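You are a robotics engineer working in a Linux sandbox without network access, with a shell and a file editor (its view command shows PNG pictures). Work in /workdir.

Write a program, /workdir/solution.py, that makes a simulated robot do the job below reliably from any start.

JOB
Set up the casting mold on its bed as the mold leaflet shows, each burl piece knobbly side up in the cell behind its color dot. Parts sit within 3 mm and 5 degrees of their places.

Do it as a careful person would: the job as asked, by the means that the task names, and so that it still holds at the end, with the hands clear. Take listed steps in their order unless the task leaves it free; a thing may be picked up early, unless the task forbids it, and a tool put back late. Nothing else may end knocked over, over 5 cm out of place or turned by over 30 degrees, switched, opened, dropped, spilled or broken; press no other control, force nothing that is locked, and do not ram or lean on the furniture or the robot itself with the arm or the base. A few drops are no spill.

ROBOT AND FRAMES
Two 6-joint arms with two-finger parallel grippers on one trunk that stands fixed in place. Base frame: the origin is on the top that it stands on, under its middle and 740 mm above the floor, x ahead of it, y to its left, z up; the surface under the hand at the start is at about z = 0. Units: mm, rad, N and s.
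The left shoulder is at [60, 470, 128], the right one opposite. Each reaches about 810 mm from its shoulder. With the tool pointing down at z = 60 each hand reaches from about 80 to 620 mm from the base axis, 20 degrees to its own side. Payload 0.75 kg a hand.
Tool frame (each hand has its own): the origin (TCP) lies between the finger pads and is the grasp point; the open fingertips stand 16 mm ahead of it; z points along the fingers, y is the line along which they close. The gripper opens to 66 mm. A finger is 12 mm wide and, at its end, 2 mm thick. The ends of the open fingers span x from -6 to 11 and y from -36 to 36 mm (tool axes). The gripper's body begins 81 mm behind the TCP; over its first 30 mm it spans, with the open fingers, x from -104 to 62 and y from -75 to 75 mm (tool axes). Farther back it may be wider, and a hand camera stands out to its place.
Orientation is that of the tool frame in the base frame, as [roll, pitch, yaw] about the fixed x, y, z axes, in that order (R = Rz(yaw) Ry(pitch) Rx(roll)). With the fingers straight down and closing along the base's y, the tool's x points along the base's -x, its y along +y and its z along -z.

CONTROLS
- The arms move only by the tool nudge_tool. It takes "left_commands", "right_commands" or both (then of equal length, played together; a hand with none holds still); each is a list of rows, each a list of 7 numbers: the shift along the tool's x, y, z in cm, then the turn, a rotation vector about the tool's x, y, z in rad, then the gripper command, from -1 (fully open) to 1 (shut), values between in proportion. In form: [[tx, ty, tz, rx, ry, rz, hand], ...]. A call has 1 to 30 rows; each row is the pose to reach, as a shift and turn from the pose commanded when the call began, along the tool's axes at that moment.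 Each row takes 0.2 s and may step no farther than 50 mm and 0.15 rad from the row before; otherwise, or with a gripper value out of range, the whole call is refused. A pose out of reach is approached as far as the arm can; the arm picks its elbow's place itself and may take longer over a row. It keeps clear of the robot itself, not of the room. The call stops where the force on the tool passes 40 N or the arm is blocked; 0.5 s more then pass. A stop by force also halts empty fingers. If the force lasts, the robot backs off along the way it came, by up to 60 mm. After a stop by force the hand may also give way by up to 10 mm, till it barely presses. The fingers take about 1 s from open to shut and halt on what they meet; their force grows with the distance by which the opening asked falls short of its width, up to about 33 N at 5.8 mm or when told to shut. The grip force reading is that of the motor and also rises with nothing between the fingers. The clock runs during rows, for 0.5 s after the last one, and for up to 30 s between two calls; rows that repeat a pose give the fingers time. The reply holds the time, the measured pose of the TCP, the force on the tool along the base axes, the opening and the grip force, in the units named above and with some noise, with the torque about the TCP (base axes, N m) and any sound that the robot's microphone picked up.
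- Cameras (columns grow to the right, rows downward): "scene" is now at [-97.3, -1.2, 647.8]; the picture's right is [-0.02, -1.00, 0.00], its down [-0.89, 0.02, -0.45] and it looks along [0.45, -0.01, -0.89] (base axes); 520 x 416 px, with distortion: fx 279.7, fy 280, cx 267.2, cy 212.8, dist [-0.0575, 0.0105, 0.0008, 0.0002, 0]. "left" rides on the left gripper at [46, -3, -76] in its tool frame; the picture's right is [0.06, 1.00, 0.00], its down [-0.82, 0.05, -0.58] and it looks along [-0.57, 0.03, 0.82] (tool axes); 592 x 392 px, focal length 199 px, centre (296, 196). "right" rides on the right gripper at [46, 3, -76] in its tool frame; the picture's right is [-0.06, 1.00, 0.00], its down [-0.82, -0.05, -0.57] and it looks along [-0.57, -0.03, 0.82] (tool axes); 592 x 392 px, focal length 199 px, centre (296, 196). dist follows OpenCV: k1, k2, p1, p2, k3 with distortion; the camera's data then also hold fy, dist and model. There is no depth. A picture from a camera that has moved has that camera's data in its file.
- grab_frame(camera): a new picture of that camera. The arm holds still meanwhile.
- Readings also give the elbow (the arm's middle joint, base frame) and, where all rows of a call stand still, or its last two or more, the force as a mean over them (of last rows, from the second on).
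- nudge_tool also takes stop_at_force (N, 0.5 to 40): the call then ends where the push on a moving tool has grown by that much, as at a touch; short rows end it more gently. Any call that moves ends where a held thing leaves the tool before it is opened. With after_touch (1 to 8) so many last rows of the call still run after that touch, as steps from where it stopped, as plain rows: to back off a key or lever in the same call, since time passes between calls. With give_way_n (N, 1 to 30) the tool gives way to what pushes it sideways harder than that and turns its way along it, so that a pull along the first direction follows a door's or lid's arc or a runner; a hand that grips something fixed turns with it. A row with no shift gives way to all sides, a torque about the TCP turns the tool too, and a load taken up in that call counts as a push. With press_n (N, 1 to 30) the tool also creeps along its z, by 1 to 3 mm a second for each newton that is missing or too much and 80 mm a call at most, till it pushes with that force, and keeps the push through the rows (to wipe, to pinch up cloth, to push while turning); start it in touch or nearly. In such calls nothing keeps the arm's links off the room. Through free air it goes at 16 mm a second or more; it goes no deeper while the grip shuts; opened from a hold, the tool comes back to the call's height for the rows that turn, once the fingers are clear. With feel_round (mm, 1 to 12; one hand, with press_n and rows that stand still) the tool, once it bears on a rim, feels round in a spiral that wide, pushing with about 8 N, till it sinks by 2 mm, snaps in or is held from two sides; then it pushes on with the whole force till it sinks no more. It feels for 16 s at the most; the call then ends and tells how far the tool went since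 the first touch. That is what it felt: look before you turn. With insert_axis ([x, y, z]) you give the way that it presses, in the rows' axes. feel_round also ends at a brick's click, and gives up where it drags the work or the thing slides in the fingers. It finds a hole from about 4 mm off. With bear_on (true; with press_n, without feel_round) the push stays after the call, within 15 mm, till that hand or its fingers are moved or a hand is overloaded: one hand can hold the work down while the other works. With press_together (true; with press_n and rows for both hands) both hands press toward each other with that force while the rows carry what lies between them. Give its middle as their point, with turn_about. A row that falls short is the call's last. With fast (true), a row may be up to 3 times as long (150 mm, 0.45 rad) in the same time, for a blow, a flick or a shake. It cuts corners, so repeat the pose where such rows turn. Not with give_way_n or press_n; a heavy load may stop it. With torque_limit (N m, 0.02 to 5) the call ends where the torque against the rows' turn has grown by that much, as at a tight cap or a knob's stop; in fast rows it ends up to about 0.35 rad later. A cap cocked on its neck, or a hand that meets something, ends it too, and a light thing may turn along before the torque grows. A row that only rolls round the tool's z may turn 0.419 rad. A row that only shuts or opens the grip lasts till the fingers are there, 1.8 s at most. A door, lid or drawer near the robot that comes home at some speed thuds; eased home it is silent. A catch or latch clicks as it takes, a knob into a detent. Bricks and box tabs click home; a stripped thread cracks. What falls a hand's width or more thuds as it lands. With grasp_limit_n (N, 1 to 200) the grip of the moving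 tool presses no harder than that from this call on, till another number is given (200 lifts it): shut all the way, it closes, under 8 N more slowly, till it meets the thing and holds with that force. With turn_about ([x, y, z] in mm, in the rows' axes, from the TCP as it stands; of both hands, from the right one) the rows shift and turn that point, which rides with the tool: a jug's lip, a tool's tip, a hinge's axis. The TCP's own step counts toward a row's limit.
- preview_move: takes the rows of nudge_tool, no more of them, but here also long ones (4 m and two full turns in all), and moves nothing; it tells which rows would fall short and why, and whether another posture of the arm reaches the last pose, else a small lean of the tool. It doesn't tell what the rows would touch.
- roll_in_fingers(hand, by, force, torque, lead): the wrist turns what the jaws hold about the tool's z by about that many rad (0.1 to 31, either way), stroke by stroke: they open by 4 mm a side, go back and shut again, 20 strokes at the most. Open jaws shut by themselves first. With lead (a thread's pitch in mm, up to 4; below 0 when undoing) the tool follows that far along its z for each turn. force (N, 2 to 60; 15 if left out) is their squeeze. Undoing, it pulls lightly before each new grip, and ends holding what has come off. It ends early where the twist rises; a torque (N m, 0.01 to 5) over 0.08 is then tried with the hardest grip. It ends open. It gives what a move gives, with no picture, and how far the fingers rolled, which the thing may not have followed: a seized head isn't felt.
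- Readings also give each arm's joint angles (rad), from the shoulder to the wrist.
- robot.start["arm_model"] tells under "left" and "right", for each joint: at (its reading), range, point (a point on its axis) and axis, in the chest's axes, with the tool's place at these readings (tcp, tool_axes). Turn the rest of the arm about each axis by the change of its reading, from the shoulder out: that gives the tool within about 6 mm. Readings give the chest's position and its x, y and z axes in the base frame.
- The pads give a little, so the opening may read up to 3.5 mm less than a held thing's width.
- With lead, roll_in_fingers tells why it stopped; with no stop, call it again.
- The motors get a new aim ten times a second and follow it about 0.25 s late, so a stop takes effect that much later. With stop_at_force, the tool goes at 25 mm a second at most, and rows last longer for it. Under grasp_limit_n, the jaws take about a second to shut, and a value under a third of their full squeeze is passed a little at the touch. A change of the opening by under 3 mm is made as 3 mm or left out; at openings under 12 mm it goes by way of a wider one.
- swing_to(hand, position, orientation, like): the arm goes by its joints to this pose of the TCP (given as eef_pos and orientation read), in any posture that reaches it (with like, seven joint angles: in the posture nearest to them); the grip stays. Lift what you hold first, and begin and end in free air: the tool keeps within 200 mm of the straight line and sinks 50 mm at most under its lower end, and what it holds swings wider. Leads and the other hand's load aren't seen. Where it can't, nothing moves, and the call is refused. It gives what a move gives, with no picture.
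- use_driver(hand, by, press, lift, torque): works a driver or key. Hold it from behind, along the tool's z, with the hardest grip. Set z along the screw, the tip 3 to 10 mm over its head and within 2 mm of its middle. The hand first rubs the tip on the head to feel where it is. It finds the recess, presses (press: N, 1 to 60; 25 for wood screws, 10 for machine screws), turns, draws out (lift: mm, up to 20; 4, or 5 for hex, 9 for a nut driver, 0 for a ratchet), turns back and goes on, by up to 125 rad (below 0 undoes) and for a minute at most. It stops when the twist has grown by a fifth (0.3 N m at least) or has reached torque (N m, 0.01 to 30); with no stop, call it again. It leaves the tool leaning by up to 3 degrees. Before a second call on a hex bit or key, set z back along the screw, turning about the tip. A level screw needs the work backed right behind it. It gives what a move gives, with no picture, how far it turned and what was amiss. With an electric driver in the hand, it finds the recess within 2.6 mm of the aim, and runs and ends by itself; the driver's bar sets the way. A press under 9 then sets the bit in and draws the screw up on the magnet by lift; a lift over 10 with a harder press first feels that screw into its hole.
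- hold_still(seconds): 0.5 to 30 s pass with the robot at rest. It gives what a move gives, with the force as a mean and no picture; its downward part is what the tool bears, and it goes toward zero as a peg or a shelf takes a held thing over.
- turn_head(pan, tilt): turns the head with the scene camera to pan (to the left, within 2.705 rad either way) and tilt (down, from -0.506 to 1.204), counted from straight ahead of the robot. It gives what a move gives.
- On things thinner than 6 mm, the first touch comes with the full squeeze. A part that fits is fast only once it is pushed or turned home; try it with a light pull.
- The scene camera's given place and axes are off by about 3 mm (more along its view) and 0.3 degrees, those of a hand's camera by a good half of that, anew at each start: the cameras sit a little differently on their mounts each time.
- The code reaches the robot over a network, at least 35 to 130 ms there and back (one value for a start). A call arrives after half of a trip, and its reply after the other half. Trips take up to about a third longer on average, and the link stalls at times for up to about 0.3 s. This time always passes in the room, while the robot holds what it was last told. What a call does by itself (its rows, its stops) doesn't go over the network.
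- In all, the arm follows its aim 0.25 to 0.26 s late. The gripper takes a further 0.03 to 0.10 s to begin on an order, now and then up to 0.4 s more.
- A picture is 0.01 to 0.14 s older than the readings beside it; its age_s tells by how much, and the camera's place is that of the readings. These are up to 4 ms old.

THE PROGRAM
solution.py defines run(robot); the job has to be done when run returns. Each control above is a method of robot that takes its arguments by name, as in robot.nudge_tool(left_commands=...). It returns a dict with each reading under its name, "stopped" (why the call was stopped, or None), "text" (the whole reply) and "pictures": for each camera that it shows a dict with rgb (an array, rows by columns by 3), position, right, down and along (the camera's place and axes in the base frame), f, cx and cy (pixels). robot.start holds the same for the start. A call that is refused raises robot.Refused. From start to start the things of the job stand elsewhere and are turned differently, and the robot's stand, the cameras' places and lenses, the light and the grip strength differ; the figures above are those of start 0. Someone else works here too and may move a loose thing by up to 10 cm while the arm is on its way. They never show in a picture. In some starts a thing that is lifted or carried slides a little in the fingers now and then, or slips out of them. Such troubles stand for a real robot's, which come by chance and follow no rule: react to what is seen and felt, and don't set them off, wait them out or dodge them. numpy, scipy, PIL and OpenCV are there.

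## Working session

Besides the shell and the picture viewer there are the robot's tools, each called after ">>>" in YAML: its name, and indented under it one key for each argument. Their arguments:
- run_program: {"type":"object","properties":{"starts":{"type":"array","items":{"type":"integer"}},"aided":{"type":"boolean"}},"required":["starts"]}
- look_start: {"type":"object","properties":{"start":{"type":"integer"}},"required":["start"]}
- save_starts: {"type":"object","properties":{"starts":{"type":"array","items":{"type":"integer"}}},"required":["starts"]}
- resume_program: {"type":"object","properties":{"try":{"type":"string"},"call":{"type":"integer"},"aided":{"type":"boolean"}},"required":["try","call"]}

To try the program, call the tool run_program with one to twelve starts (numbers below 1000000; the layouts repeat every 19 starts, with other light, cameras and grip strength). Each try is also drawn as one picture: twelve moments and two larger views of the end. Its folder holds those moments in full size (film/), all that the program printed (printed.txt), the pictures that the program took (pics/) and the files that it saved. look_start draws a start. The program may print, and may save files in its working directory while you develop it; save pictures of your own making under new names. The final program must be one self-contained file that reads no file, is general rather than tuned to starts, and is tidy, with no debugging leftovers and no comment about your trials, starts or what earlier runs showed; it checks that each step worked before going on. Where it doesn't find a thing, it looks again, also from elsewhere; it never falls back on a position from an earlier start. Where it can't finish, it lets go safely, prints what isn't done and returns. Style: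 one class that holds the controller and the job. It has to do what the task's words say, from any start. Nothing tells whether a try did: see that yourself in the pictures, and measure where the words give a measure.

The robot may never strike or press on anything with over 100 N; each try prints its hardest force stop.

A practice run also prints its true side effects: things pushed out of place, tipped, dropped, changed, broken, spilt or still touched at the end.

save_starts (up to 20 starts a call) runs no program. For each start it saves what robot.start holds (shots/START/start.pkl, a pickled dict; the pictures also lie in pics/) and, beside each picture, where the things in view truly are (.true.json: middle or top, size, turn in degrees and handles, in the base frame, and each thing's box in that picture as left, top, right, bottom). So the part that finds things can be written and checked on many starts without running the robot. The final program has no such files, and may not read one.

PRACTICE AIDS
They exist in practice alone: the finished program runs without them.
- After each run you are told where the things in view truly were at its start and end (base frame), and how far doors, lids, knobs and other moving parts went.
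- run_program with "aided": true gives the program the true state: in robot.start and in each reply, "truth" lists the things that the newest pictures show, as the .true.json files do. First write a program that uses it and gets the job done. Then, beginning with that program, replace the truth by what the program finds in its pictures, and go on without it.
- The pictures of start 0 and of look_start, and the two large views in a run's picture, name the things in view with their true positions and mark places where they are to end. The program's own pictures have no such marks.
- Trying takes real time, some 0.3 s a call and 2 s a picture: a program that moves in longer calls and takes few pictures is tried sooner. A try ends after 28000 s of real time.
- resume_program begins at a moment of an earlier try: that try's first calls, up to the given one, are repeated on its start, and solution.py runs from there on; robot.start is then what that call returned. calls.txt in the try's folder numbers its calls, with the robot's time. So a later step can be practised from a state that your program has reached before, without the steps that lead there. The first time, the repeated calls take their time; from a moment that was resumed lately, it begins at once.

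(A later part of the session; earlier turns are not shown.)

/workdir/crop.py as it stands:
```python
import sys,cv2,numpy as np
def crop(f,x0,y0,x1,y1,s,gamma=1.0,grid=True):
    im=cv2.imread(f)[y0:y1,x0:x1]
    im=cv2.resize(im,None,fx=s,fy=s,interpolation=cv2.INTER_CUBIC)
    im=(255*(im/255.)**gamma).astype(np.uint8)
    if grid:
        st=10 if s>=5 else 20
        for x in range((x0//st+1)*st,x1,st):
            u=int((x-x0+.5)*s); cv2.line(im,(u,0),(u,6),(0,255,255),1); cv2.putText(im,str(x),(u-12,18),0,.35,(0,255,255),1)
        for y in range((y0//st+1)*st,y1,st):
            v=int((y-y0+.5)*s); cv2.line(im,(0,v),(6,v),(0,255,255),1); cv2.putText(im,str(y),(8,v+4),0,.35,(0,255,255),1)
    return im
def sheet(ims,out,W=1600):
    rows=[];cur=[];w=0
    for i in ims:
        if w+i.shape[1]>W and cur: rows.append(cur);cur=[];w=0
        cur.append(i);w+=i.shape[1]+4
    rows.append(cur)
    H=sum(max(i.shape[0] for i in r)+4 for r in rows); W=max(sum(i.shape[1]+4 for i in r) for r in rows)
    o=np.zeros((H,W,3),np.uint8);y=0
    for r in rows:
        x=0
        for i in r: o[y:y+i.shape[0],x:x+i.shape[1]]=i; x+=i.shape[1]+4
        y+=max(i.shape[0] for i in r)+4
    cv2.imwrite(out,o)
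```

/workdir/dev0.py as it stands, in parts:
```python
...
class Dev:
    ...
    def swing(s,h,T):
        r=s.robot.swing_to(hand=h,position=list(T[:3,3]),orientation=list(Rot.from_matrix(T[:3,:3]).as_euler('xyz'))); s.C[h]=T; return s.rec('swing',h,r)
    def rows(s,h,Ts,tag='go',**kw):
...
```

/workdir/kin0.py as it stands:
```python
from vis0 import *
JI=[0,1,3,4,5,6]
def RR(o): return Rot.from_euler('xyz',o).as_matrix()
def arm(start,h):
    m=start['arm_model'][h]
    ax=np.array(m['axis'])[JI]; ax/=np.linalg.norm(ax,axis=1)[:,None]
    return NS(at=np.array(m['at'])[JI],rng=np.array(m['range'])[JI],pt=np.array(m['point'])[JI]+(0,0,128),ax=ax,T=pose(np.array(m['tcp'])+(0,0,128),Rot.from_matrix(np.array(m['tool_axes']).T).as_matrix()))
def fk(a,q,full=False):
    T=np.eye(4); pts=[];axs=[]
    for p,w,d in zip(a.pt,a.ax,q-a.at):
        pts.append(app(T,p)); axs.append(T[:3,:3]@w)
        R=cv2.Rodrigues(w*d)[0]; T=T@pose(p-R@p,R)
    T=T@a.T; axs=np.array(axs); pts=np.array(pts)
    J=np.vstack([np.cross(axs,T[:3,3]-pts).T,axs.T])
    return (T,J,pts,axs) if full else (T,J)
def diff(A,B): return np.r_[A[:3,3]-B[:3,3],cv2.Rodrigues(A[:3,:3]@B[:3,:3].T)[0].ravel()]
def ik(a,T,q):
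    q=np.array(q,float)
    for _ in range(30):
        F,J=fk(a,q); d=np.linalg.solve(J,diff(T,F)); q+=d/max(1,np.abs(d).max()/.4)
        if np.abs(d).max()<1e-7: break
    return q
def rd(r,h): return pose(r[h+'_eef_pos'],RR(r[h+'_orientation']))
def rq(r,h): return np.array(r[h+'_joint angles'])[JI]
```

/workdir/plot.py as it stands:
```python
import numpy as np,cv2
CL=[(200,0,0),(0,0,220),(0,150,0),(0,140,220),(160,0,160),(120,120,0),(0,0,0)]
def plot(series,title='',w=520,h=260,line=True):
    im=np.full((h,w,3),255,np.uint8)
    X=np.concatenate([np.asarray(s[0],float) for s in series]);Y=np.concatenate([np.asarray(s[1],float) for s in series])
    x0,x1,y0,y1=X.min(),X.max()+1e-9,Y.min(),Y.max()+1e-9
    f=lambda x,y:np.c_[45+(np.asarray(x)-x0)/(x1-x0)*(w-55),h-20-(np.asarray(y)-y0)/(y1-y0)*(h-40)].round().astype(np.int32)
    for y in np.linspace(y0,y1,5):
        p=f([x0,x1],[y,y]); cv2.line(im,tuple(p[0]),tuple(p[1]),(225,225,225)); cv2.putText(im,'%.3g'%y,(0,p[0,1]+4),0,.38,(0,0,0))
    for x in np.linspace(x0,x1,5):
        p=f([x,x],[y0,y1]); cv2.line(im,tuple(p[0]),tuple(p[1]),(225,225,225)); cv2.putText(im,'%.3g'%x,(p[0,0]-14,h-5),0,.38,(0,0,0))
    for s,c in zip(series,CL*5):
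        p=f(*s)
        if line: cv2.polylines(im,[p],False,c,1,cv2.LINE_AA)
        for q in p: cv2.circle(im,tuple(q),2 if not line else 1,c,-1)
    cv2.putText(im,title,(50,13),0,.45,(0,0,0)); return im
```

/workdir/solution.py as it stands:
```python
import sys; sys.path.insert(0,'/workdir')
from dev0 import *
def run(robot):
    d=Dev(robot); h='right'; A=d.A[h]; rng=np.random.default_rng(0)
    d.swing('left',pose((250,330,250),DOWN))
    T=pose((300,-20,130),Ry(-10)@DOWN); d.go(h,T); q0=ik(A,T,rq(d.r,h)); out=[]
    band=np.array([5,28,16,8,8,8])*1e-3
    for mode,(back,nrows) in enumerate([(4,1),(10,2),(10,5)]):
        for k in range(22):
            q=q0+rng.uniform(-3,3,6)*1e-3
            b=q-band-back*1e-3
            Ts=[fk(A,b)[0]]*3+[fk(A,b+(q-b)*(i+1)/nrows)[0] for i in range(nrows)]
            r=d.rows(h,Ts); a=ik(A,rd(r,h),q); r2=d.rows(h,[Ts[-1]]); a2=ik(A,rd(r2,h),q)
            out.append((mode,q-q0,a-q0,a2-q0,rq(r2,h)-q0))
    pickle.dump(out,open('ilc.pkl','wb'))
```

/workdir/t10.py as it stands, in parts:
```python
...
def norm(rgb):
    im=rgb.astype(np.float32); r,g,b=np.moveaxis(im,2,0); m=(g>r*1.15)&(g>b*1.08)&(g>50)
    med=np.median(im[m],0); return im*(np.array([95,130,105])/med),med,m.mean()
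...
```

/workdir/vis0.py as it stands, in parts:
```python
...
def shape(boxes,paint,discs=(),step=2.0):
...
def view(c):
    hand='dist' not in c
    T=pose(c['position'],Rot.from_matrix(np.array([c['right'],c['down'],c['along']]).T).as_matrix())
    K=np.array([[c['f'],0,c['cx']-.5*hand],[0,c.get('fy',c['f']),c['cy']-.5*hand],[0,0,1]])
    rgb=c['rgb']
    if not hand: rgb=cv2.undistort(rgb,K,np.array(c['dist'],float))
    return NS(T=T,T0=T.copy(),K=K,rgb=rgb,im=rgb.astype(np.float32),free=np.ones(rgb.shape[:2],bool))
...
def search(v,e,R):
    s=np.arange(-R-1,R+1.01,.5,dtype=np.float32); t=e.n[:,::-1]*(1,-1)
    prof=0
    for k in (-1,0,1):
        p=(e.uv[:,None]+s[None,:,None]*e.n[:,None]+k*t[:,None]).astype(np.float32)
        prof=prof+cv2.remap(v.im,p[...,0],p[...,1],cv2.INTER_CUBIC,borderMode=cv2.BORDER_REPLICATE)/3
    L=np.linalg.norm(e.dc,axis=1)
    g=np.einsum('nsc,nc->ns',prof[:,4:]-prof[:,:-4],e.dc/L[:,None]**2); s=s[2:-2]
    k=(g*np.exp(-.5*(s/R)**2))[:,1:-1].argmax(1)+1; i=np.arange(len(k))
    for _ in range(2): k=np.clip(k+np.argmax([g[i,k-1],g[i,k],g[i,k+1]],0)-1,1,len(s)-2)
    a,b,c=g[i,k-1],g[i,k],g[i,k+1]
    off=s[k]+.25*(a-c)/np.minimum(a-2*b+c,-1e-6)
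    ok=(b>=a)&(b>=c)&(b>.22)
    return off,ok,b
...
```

View /workdir/tmp/a.png

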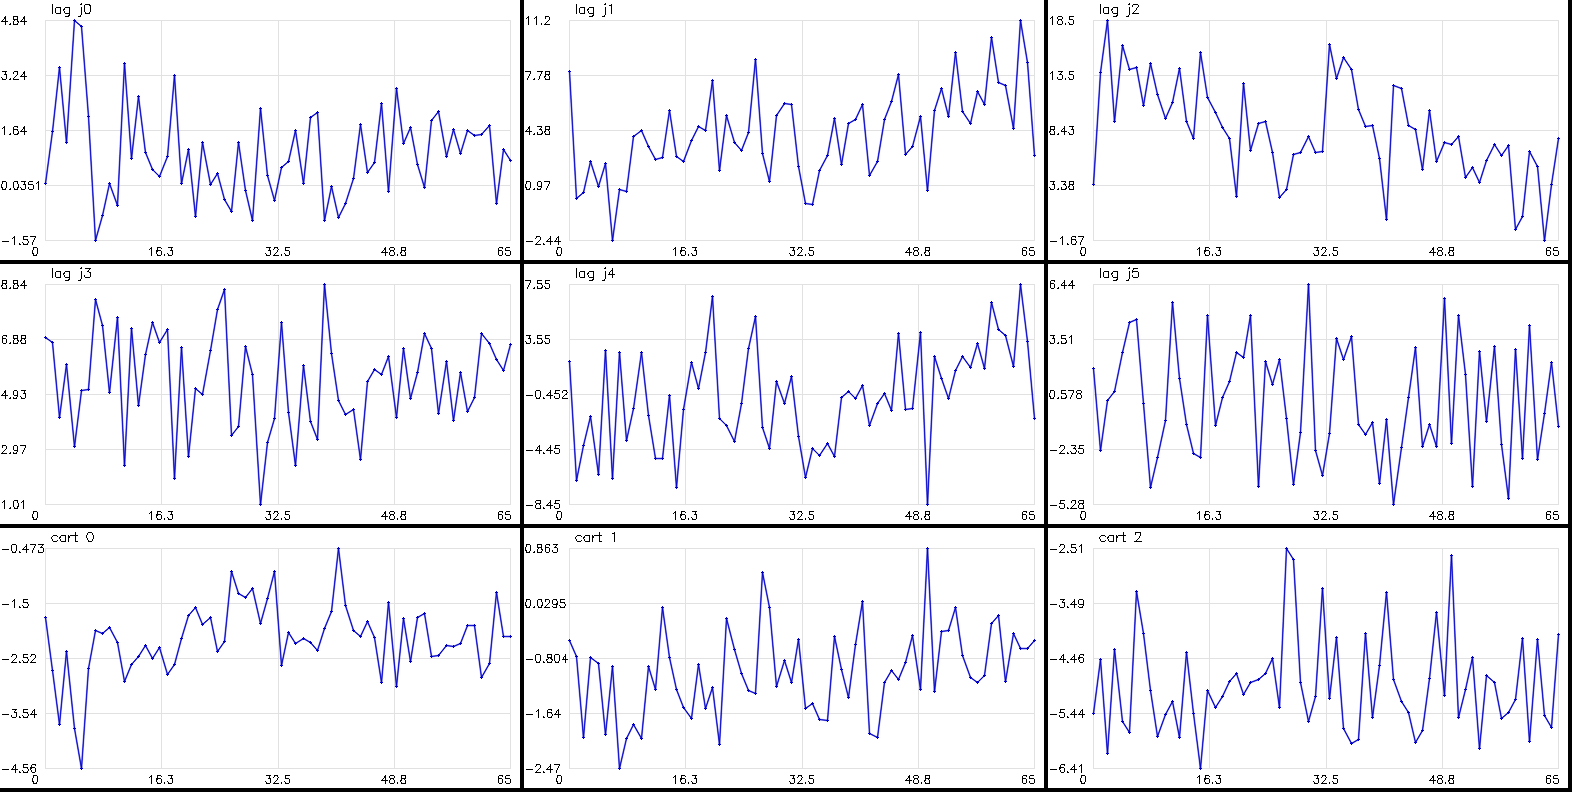

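```bash
cd /workdir; cat runs/006_start0/solution.py | tail -22; cat > t14.py <<'E'
from dev0 import *
from plot import plot
from crop import sheet
st,L=pickle.load(open('runs/006_start0/log.pkl','rb'))
tags=[]
for e in L:
    if (e['tag'],e['h']) not in tags: tags.append((e['tag'],e['h']))
print(tags,len(L))
ims=[]
for t in tags:
    E=[e for e in L if (e['tag'],e['h'])==t and 'left_eef_pos' in e['r']]
    if len(E)<12: continue
    h=t[1]; C=np.array([diff(e['C'],E[0]['C']) for e in E])*[1,1,1,1e3,1e3,1e3]; R=np.array([diff(rd(e['r'],h),rd(E[0]['r'],h)) for e in E])*[1,1,1,1e3,1e3,1e3]
    n=np.arange(len(E))
    ims.append(plot([(n,R[:,i]) for i in range(3)]+[(n,C[:,np.abs(C[:,:3]).max(0).argmax()])],str(t)+' xyz'))
    ims.append(plot([(n,R[:,i]) for i in range(3,6)]+[(n,C[:,3+np.abs(C[:,3:]).max(0).argmax()])],str(t)+' rot'))
sheet(ims,'tmp/a.png')
E
python t14.py
```

```text
import sys; sys.path.insert(0,'/workdir')
from dev0 import *
def run(robot):
    d=Dev(robot); rng=np.random.default_rng(0)
    park={'left':pose((250,330,250),DOWN),'right':pose((250,-330,250),DOWN)}
    for h in park: d.swing(h,park[h])
    h='left'
    T=pose((300,30,140),DOWN); d.go(h,T); d.hold(h,3)
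    def step(dx): return pose(d.C[h][:3,3]+dx,d.C[h][:3,:3])
    for k in range(15): d.rows(h,[d.C[h]],'zero')
    for k in range(15): d.rows(h,[d.C[h]]*4,'zero4')
    for k in range(30): d.rows(h,[step((.1,.075,0))],'tiny')
    for k in range(30): d.rows(h,[step((.4,.3,0))],'small')
    for k in range(30): d.rows(h,[step((-.4,-.3,0))]*3,'small3')
    for k in range(30): d.swing(h,step((.4,.3,0)))
    for k in range(30): d.rows(h,[step((-.4,-.3,0))],'force',stop_at_force=39)
    for k in range(30): d.rows(h,[step((0,0,-.5))],'down')
    for k in range(20): d.rows(h,[step((0,0,-.5*i)) for i in (1,2,3,4)],'down4')
    d.go(h,park[h])
    d.save()
[('swing', 'left'), ('swing', 'right'), ('go', 'left'), ('hold', 'left'), ('zero', 'left'), ('zero4', 'left'), ('tiny', 'left'), ('small', 'left'), ('small3', 'left'), ('force', 'left'), ('down', 'left'), ('down4', 'left')] 235
```

View /workdir/tmp/a.png

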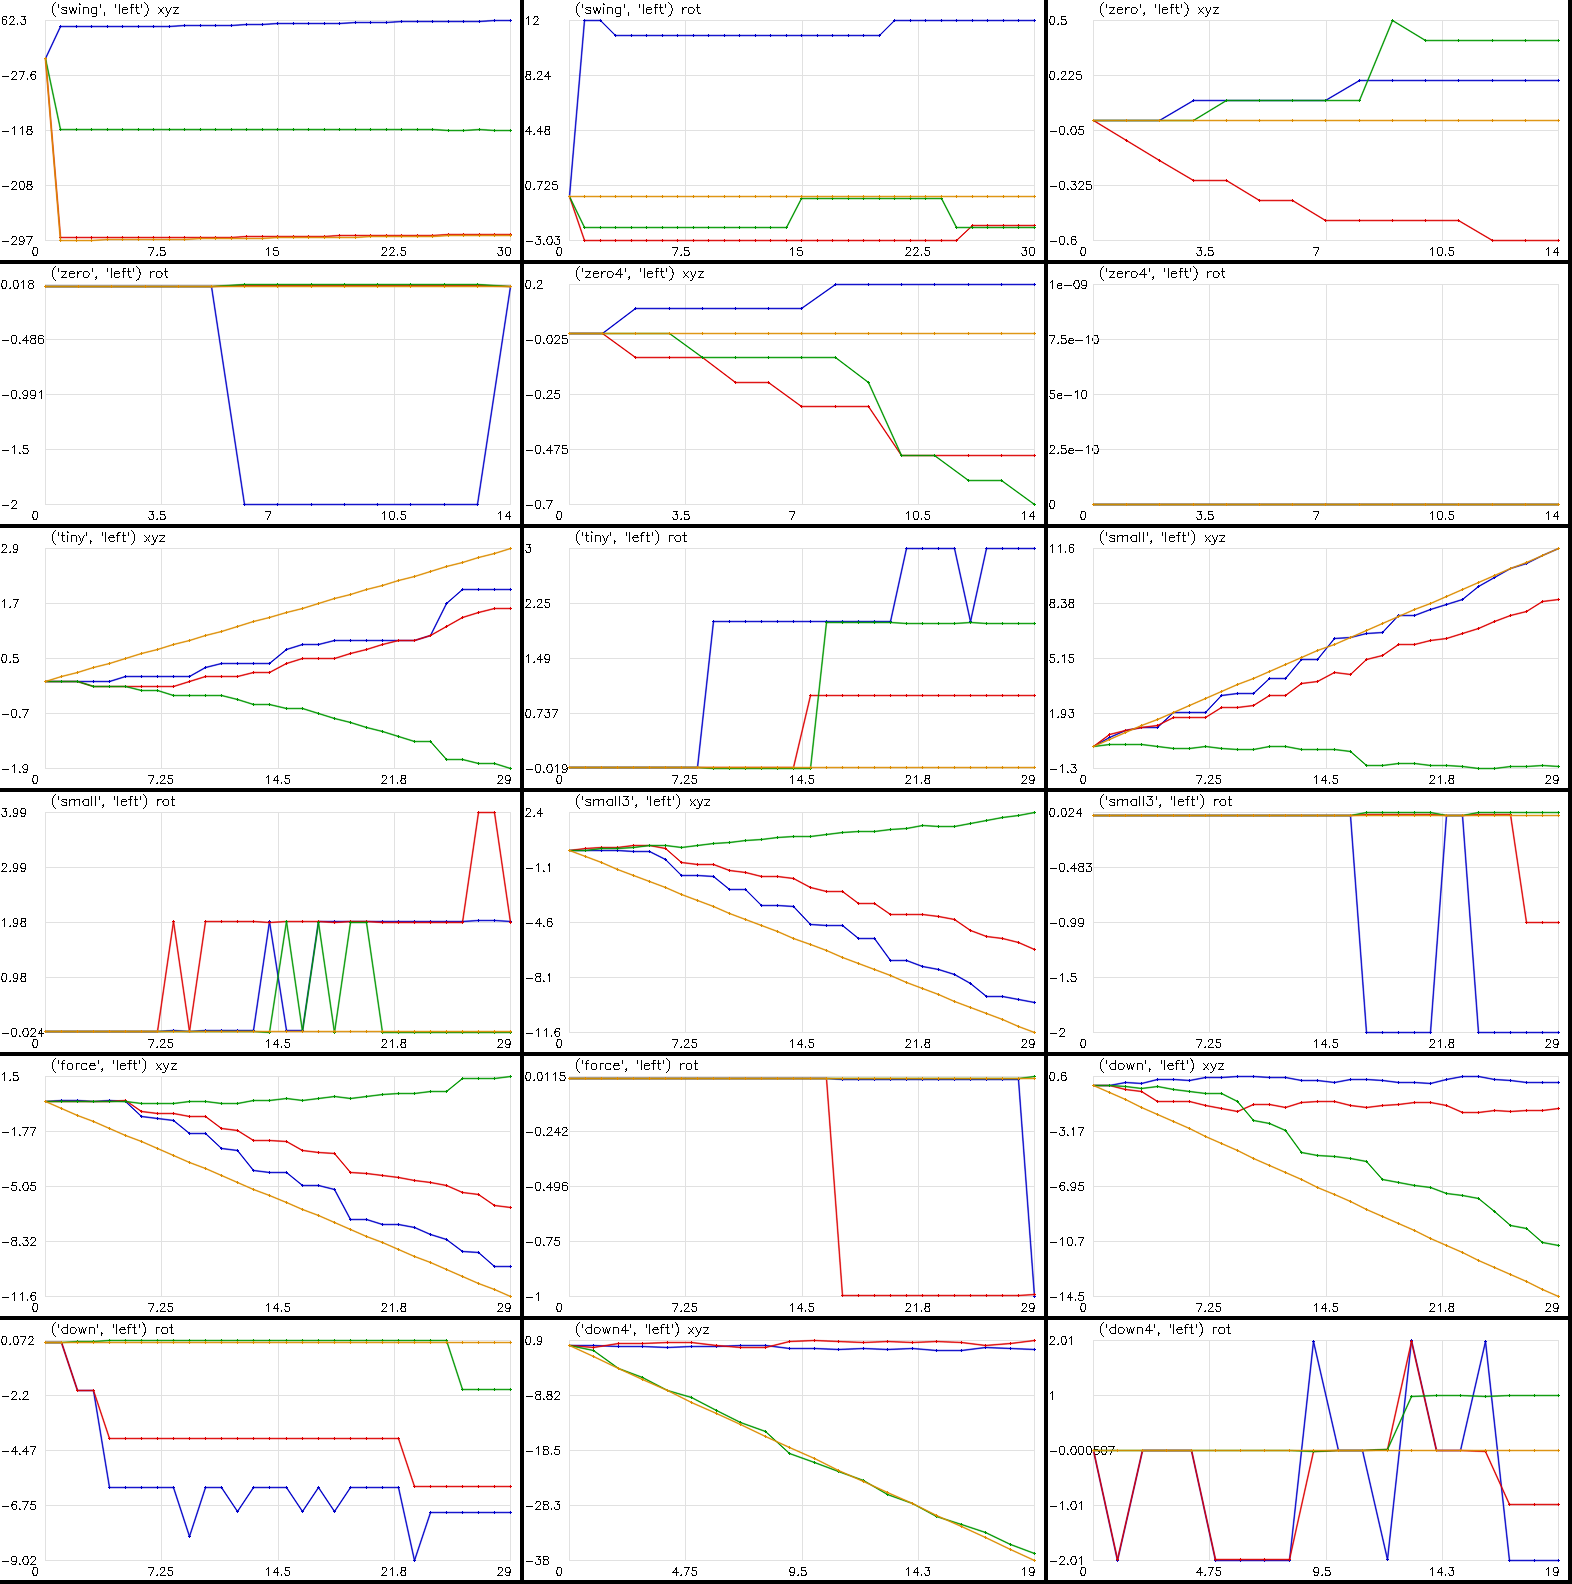

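```bash
cd /workdir
mkdir -p src; cat > src/a_vision.py <<'E'
"""Set up the casting mold: two walls, four dividers, three burl pieces, two yokes.

The scene camera finds the parts roughly. The hand cameras fit box models of the bed and the
parts to the edges in their pictures; each view of the bed also calibrates that arm. A part is
measured in the fingers, steered over its seat, felt into it and checked there by a picture.
Lengths are in mm, angles in rad, and poses are 4 x 4 matrices in the base frame.
"""
from types import SimpleNamespace as Record

import cv2
import numpy as np
from scipy.spatial.transform import Rotation

PI = np.pi
HANDS = ('left', 'right')


# ------------------------------------------------------------------ poses

def pose(position=(0, 0, 0), rotation=None):
    result = np.eye(4)
    result[:3, 3] = position
    if rotation is not None:
        result[:3, :3] = rotation
    return result


def shift(x=0, y=0, z=0):
    return pose((x, y, z))


def turn(x=0, y=0, z=0):
    """The pose that turns by this rotation vector."""
    return pose(rotation=cv2.Rodrigues(np.array([x, y, z], float))[0])


def inverse(frame):
    return pose(-frame[:3, :3].T @ frame[:3, 3], frame[:3, :3].T)


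def carry(frame, points):
    """Points that are given in a frame, in the axes that the frame is given in."""
    return np.asarray(points) @ frame[:3, :3].T + frame[:3, 3]


def motion(twist, pivot=(0, 0, 0)):
    """The rigid motion that turns by twist[3:] about the pivot and shifts by twist[:3]."""
    return pose(np.add(pivot, twist[:3])) @ turn(*twist[3:]) @ pose(np.negative(pivot))


def offset(frame, origin):
    """The twist about its own origin that takes one pose (origin) to another (frame)."""
    rotation = Rotation.from_matrix(frame[:3, :3] @ origin[:3, :3].T)
    return np.r_[frame[:3, 3] - origin[:3, 3], rotation.as_rotvec()]


def spread(sigmas, frame=None):
    """The covariance of a twist whose six sigmas are given along a frame's axes."""
    axes = np.eye(6) if frame is None else np.kron(np.eye(2), frame[:3, :3])
    return (axes * np.square(sigmas)) @ axes.T


# ------------------------------------------------------------------ the things of the job

MAT, SLATE, WHITE, RED = (95, 130, 105), (72, 75, 80), (225, 239, 242), (190, 70, 55)
BLUE, ORANGE, PURPLE = (66, 124, 185), (195, 130, 55), (130, 88, 170)
MAT_TOP, GROOVE_FLOOR, BED_TOP = 1.1, 8.5, 14.1
WALL_Y, SLOT_X, CELL_X, NOTCH_X = 41, (-57, -19, 19, 57), (-38, 0, 38), 73
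WALL_HEIGHT, NOTCH_FLOOR, YOKE_LEG = 46, 41, 23


def creases(boxes, step):
    """Points along the creases of a union of boxes, and the direction of the crease at each."""
    grid = [np.unique(boxes[:, axis]) for axis in range(3)]
    cells = np.stack(np.meshgrid(*[(g[1:] + g[:-1]) / 2 for g in grid], indexing='ij'), -1)
    cells = cells[..., None, :]
    solid = np.pad(((cells > boxes[..., 0]) & (cells < boxes[..., 1])).all(-1).any(-1), 1)
    points, directions = [], []
    for a, b, c in ((0, 1, 2), (1, 2, 0), (2, 0, 1)):
        bend = np.diff(np.diff(solid.transpose(a, b, c).astype(int), axis=1), axis=2) != 0
        for j, k in zip(*np.nonzero(bend.any(0))):
            for low, high in grid[a][np.flatnonzero(np.diff(bend[:, j, k]))].reshape(-1, 2):
                count = max(1, int((high - low - 1) / step))
                line = np.zeros((count, 3))
                line[:, a] = (low + high) / 2 + (np.arange(count) - (count - 1) / 2) * step
                line[:, b], line[:, c] = grid[b][j], grid[c][k]
                points.append(line)
                directions.append(np.tile(np.eye(3)[a], (count, 1)))
    return np.vstack(points), np.vstack(directions)


def make_shape(kind, colour, boxes, dots=(), step=2.0):
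    """A model made of boxes, long along its x and standing on its z = 0, with dots on top."""
    boxes = np.array(boxes, float).reshape(-1, 3, 2)
    points, directions = creases(boxes, step)
    low, high = boxes[..., 0].min(0), boxes[..., 1].max(0)
    angles = np.linspace(0, 2 * PI, 32, endpoint=False)
    rim = np.c_[np.cos(angles), np.sin(angles), 0 * angles]
    for x, y, radius, _ in dots:
        points = np.vstack([points, rim * radius + (x, y, high[2] + .4)])
        directions = np.vstack([directions, np.cross((0, 0, 1), rim)])
    corners = np.array([(x, y, z) for x in (low[0], high[0]) for y in (low[1], high[1])
                        for z in (low[2], high[2])])
    return Record(kind=kind, colour=np.array(colour, float), boxes=boxes, dots=dots,
                  points=points, directions=directions, corners=corners, size=high - low,
                  middle=(low + high) / 2)


def make_bed():
    lands = ((-75, -WALL_Y - 6.5), (-WALL_Y + 6.5, WALL_Y - 6.5), (WALL_Y + 6.5, 70))
    boxes = [(-110, 110, -75, 70, MAT_TOP, GROOVE_FLOOR)]
    boxes += [(-110, 110, *land, MAT_TOP, BED_TOP) for land in lands]
    boxes += [(*end, -75, 70, MAT_TOP, BED_TOP) for end in ((-110, -85.5), (85.5, 110))]
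    dots = [(x, -62, 8, colour) for x, colour in zip(CELL_X, (BLUE, ORANGE, PURPLE))]
    return make_shape('bed', SLATE, boxes, dots, step=3.0)


def make_wall():
    """The slots are in the wall's +y face."""
    inner, outer = NOTCH_X - 7.5, NOTCH_X + 7.5
    cuts = [-85, -outer, -inner, *(x + s for x in SLOT_X for s in (-4.5, 4.5)), inner, outer, 85]
    boxes = [(*land, -6, 6, 0, WALL_HEIGHT) for land in np.reshape(cuts, (-1, 2))]
    boxes += [(-inner, inner, -6, 2, 0, WALL_HEIGHT), (-85, -inner, -6, 6, 0, NOTCH_FLOOR),
              (inner, 85, -6, 6, 0, NOTCH_FLOOR)]
    return make_shape('wall', WHITE, boxes)


BED, WALL = make_bed(), make_wall()
DIVIDER = make_shape('divider', WHITE, [(-38.5, 38.5, -4, 4, 0, 40)], step=1.5)
YOKE = make_shape('yoke', RED, [(-57, 57, -7, 7, YOKE_LEG, 40), (-57, -48, -7, 7, 0, 40),
                                (48, 57, -7, 7, 0, 40)])
BURLS = [make_shape('burl', colour, [(-29, 29, -12.5, 12.5, 0, 31)])
         for colour in (BLUE, ORANGE, PURPLE)]


def about_middle(shape, rotation):
    """A rotation of a shape about its middle, as a pose in the shape's frame."""
    return pose(shape.middle) @ rotation @ pose(-shape.middle)


def resting(shape, quarters):
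    """The shape on the plane z = 0, rolled by so many quarter turns about its length."""
    height = shape.size[1 if quarters % 2 else 2]
    return shift(z=height / 2) @ turn(x=quarters * PI / 2) @ pose(-shape.middle)


# ------------------------------------------------------------------ pictures

def make_view(picture):
    """A picture without distortion and colour cast, with its camera's pose as it is read."""
    lens = np.array([[picture['f'], 0, picture['cx']],
                     [0, picture.get('fy', picture['f']), picture['cy']], [0, 0, 1]], float)
    rgb = picture['rgb']
    if 'dist' in picture:
        rgb = cv2.undistort(rgb, lens, np.array(picture['dist'], float))
    else:
        lens[:2, 2] -= .5
    image = rgb.astype(np.float32)
    red, green, blue = image.transpose(2, 0, 1)
    mat = (green > 1.15 * red) & (green > 1.08 * blue) & (green > 60)
    if mat.sum() > 1500:
        image *= (MAT / np.median(image[mat], axis=0)).astype(np.float32)
    axes = np.array([picture['right'], picture['down'], picture['along']]).T
    return Record(image=image, focal=np.diag(lens)[:2], centre=lens[:2, 2],
                  camera=pose(picture['position'], Rotation.from_matrix(axes).as_matrix()),
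                  clear=np.ones(image.shape[:2], np.float32))


def mask_fingers(view, gap):
    """Mark the part of a hand camera's picture that the fingers cover."""
    shut = np.array([(0, 152), (-85, 189), (-132, 184), (-180, 215), (-195, 310), (-330, 395),
                     (-42, 395), (-31, 370), (-2, 190)])
    wide = np.array([(-69, 148), (-235, 184), (-297, 177), (-380, 200), (-400, 310), (-500, 395),
                     (-183, 395), (-135, 340), (-67, 170)])
    outline = shut + (wide - shut) * gap / 66
    cover = np.zeros(view.clear.shape, np.uint8)
    for side in (1, -1):
        cv2.fillPoly(cover, [np.int32(outline * (side, 1) + (view.centre[0], 0))], 1)
    dark = cv2.GaussianBlur(view.image.max(2), (0, 0), 1) < 80
    cover = cv2.erode(cover, np.ones((17, 17))) | (cv2.dilate(cover, np.ones((27, 27))) & dark)
    view.clear = 1 - cv2.dilate(cover, np.ones((3, 3))).astype(np.float32)


def project(view, points):
    """Pixels and depths of points."""
    local = carry(inverse(view.camera), points)
    depth = np.maximum(local[..., 2:], 1e-3)
    return local[..., :2] / depth * view.focal + view.centre, depth[..., 0]


def rays(view, pixels):
    local = np.c_[(pixels - view.centre) / view.focal, np.ones(len(pixels))]
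    return local @ view.camera[:3, :3].T


def at_height(view, pixels, height):
    """The points at a height that these pixels look at."""
    ray, eye = rays(view, pixels), view.camera[:3, 3]
    return eye + ray * ((height - eye[2]) / np.minimum(ray[:, 2], -1e-3))[:, None]


def sample(image, pixels, how=cv2.INTER_LINEAR):
    """The image's values at a 2D array of pixels; zero outside of it."""
    return cv2.remap(image, pixels.astype(np.float32), None, how)


def trace(view, pixels, bodies):
    """Depth and expected colour at these pixels."""
    ray = rays(view, pixels)
    depth, colour = np.full(len(ray), 1e6), np.tile(np.array(MAT, float), (len(ray), 1))
    for body in bodies:
        outline, ahead = project(view, carry(body.pose, body.shape.corners))
        near = np.arange(len(ray))
        if ahead.min() > 1:
            near = near[((pixels >= outline.min(0)) & (pixels <= outline.max(0))).all(1)]
        eye = carry(inverse(body.pose), view.camera[:3, 3])
        local = ray[near] @ body.pose[:3, :3] + 1e-9
        low, high = ((body.shape.boxes[..., k] - eye).T[:, :, None] / local.T[:, None]
                     for k in (0, 1))
        entry = np.minimum(low, high)
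        inside = entry.max(0)
        inside[(inside > np.maximum(low, high).min(0)) | (inside < 0)] = 2e6
        hit = np.flatnonzero(inside.min(0) < depth[near])
        box = inside[:, hit].argmin(0)
        depth[near[hit]] = inside[box, hit]
        upward = np.abs(body.pose[2, entry[:, box, hit].argmax(0)])
        colour[near[hit]] = body.shape.colour * (.55 + .45 * upward[:, None])
        spot = eye + local[hit] * inside[box, hit, None]
        for x, y, radius, paint in body.shape.dots:
            colour[near[hit[np.hypot(spot[:, 0] - x, spot[:, 1] - y) < radius]]] = paint
    return depth, colour


def visible_edges(view, targets, bodies):
    """The targets' crease points that should show as a clean step of colour."""
    points = np.vstack([carry(t.pose, t.shape.points) for t in targets])
    points[:, 2] = np.maximum(points[:, 2], MAT_TOP)
    along = np.vstack([t.shape.directions @ t.pose[:3, :3].T for t in targets])
    pixels, depth = project(view, points)
    tangent = project(view, points + .1 * along)[0] - pixels
    length = np.linalg.norm(tangent, axis=1)
    inside = (pixels > 3).all(1) & (pixels < np.array(view.clear.shape[::-1]) - 4).all(1)
    keep = np.flatnonzero(inside & (depth > 15) & (length * depth > .02 * view.focal[0]))
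    keep = keep[trace(view, pixels[keep], bodies)[0] > depth[keep] - 1.5]
    normals = tangent[keep, ::-1] * (1, -1) / length[keep, None]
    across = pixels[keep] + np.array([-2.2, -.3, .3, 2.2])[:, None, None] * normals
    colours = trace(view, across.reshape(-1, 2), bodies)[1].reshape(4, -1, 3)
    steps = np.diff(colours, axis=0)
    size = np.linalg.norm(steps, axis=2)
    column, row = across.round().astype(int).transpose(2, 0, 1)
    good = (size[1] > 20) & (size[0] < 10) & (size[2] < 10) & view.clear[row, column].all(0)
    keep = keep[good]
    return Record(points=points[keep], pixels=pixels[keep], normals=normals[good],
                  contrast=steps[1, good])


def edge_finder(view, edges, reach):
    """A function from shifts along the edges' normals to the way left to the nearest real edge."""
    ticks = np.arange(-2 * reach - 3, 2 * reach + 4) / 2
    line = edges.pixels[:, None] + ticks[:, None] * edges.normals[:, None]
    side = edges.normals[:, None, ::-1] * (1, -1)
    profile = sum(sample(view.image, line + k * side, cv2.INTER_CUBIC) for k in (-1, 0, 1)) / 3
    change = profile[:, 4:] - profile[:, :-4]
    expected = np.linalg.norm(edges.contrast, axis=1)[:, None]
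    step = np.einsum('nsc,nc->ns', change, edges.contrast / expected)
    clear = sample(view.clear, line) > .5
    usable = ((step > .2 * expected) & (step > .6 * np.linalg.norm(change, axis=2))
              & clear[:, 4:] & clear[:, :-4])[:, 1:-1]
    before, here, after = step[:, :-2], step[:, 1:-1], step[:, 2:]
    peak = usable & (here >= before) & (here > after)
    ticks = ticks[3:-3]
    place = ticks + .25 * (before - after) / np.minimum(before - 2 * here + after, -1e-6)
    left = np.maximum.accumulate(np.where(peak, place, -1e3), axis=1)
    right = np.minimum.accumulate(np.where(peak, place, 1e3)[:, ::-1], axis=1)[:, ::-1]
    nearest = np.where(ticks - left < right - ticks, left, right)
    rows = np.arange(len(nearest))
    return lambda s: nearest[rows, np.clip(2 * (s + reach) + .5, 0, 4 * reach).astype(int)] - s


def align(view, targets, bodies, pivot, prior, noise=.7):
    """The twist about the pivot that lays the targets' edges on those of the picture.

    prior is the covariance of that twist. The result holds the twist, its covariance, and how
    many edge points were expected and matched.
    """
    stiffness = np.linalg.inv(prior)
    twist, moved = np.zeros(6), Record(**vars(view))
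    for limit in (45, 6, 3):
        moved.camera = inverse(motion(twist, pivot)) @ view.camera
        edges = visible_edges(moved, targets, bodies)
        if len(edges.pixels) < 10:
            return Record(twist=np.zeros(6), spread=prior, expected=0, matched=0, share=0)
        local = carry(inverse(moved.camera), edges.points)
        pull = edges.normals * view.focal / local[:, 2:]
        pull = np.c_[pull, -(pull * local[:, :2]).sum(1) / local[:, 2]] @ moved.camera[:3, :3].T
        jacobian = np.c_[pull, np.cross(edges.points - pivot, pull)]
        sigma = np.sqrt(np.einsum('ni,ij,nj->n', jacobian, prior, jacobian))
        reach = int(np.clip(3.5 * np.percentile(sigma, 80) + 2, 3, limit))
        way_left = edge_finder(moved, edges, reach)
        steps = np.zeros((1, 6))
        if reach > 6:
            draws = np.random.default_rng(0).multivariate_normal(twist, 2 * prior, 60 * reach)
            votes = np.exp(-np.square(way_left(draws @ jacobian.T) / (1 + reach / 8))).sum(1)
            steps = np.vstack([steps, draws[np.argsort(-votes)[:12]]])
        for width in np.geomspace(1 + reach / 5, .8, 7):
            miss = way_left(steps @ jacobian.T)
            weighted = jacobian.T / (noise * (1 + np.square(miss / width)))[:, None] ** 2
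            hessian = weighted @ jacobian + stiffness
            force = weighted @ miss[..., None] - stiffness @ (twist + steps)[..., None]
            steps = steps + np.linalg.solve(hessian, force)[..., 0]
        matched = np.exp(-np.square(way_left(steps @ jacobian.T) / 1.2)).sum(1)
        total = twist + steps
        best = np.argmax(matched - .5 * np.einsum('ni,ij,nj->n', total, stiffness, total))
        twist = total[best]
    return Record(twist=twist, spread=np.linalg.inv(hessian[best]), expected=len(edges.pixels),
                  matched=matched[best], share=matched[best] / len(edges.pixels))


def paint_map(view, colour):
    """For each pixel, how much of it looks like this paint on the mat."""
    axis = np.subtract(colour, MAT)
    change = view.image - np.float32(MAT)
    share = change @ axis / (axis @ axis)
    stray = np.linalg.norm(change - share[..., None] * axis, axis=2) / np.linalg.norm(axis)
    return (np.clip(share, 0, 1) * np.exp(-(stray / .55) ** 4)).astype(np.float32)


def silhouette(view, body):
    """A mask of the body's bounding box in the picture."""
    mask = np.zeros(view.clear.shape, np.uint8)
    pixels = project(view, carry(body.pose, body.shape.corners))[0].clip(-5e3, 5e3)
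    return cv2.fillConvexPoly(mask, cv2.convexHull(np.int32(pixels.round())), 1)


def top_pattern(shape, quarters):
    """Points on the top of a resting shape, and points just round it."""
    ends = carry(resting(shape, quarters), shape.boxes.transpose(0, 2, 1))
    low, high = ends.min(1), ends.max(1)
    spots = np.random.default_rng(0).uniform(low.min(0) - 9, high.max(0) + 9, (3000, 3))
    outside = np.maximum(low - spots[:, None], spots[:, None] - high)[..., :2].max(2)
    distance = outside.min(1)
    spots[:, 2] = np.where(outside <= np.maximum(distance, 0)[:, None], high[:, 2], 0).max(1)
    return spots[distance < -1][:40], spots[(distance > 3) & (distance < 8)][:50]


def search_top(view, paint, seeds, shape, quarters, floor_at):
    """The best score and pose of a resting shape whose top is centred on one of the seeds."""
    rest = resting(shape, quarters)
    height = carry(rest, shape.corners)[:, 2].max()
    floor = floor_at(at_height(view, seeds, height + BED_TOP))
    feet = at_height(view, seeds, height + floor) - (0, 0, height)
    inner, outer = top_pattern(shape, quarters)
    pattern = np.vstack([inner, outer])
    weights = np.r_[np.full(len(inner), 1 / len(inner)), np.full(len(outer), -1 / len(outer))]
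    lopsided = shape is YOKE and quarters % 2
    best = Record(score=-1, pose=None)
    for yaw in np.arange(0, 2 * PI if lopsided else PI, 6 / shape.size[0]):
        scores = sample(paint, project(view, feet[:, None] + carry(turn(z=yaw), pattern))[0])
        scores = scores @ weights
        if scores.max() > best.score:
            best = Record(score=scores.max(), pose=pose(feet[scores.argmax()]) @ turn(z=yaw) @ rest)
    return best
E
cat > t15.py <<'E'
import sys; sys.path.insert(0,'src')
from a_vision import *
import pickle,json,time
from crop import sheet
np.set_printoptions(precision=2,suppress=True,linewidth=170)
ims=[]
for s in (0,3,6,11):
    v=make_view(pickle.load(open(f'shots/{s}/start.pkl','rb'))['pictures']['scene'])
    ims.append(v.image[...,::-1].clip(0,255).astype(np.uint8)[60:330])
    ims.append((np.dstack([paint_map(v,c) for c in (SLATE,WHITE,RED)])*255).astype(np.uint8)[60:330])
    ims.append((np.dstack([paint_map(v,c) for c in (BLUE,ORANGE,PURPLE)])*255).astype(np.uint8)[60:330])
sheet(ims,'tmp/a.png')
print([len(s.points) for s in (BED,WALL,DIVIDER,YOKE,BURLS[0])])
E
python t15.py
```

```text
[1084, 853, 320, 390, 220]
```

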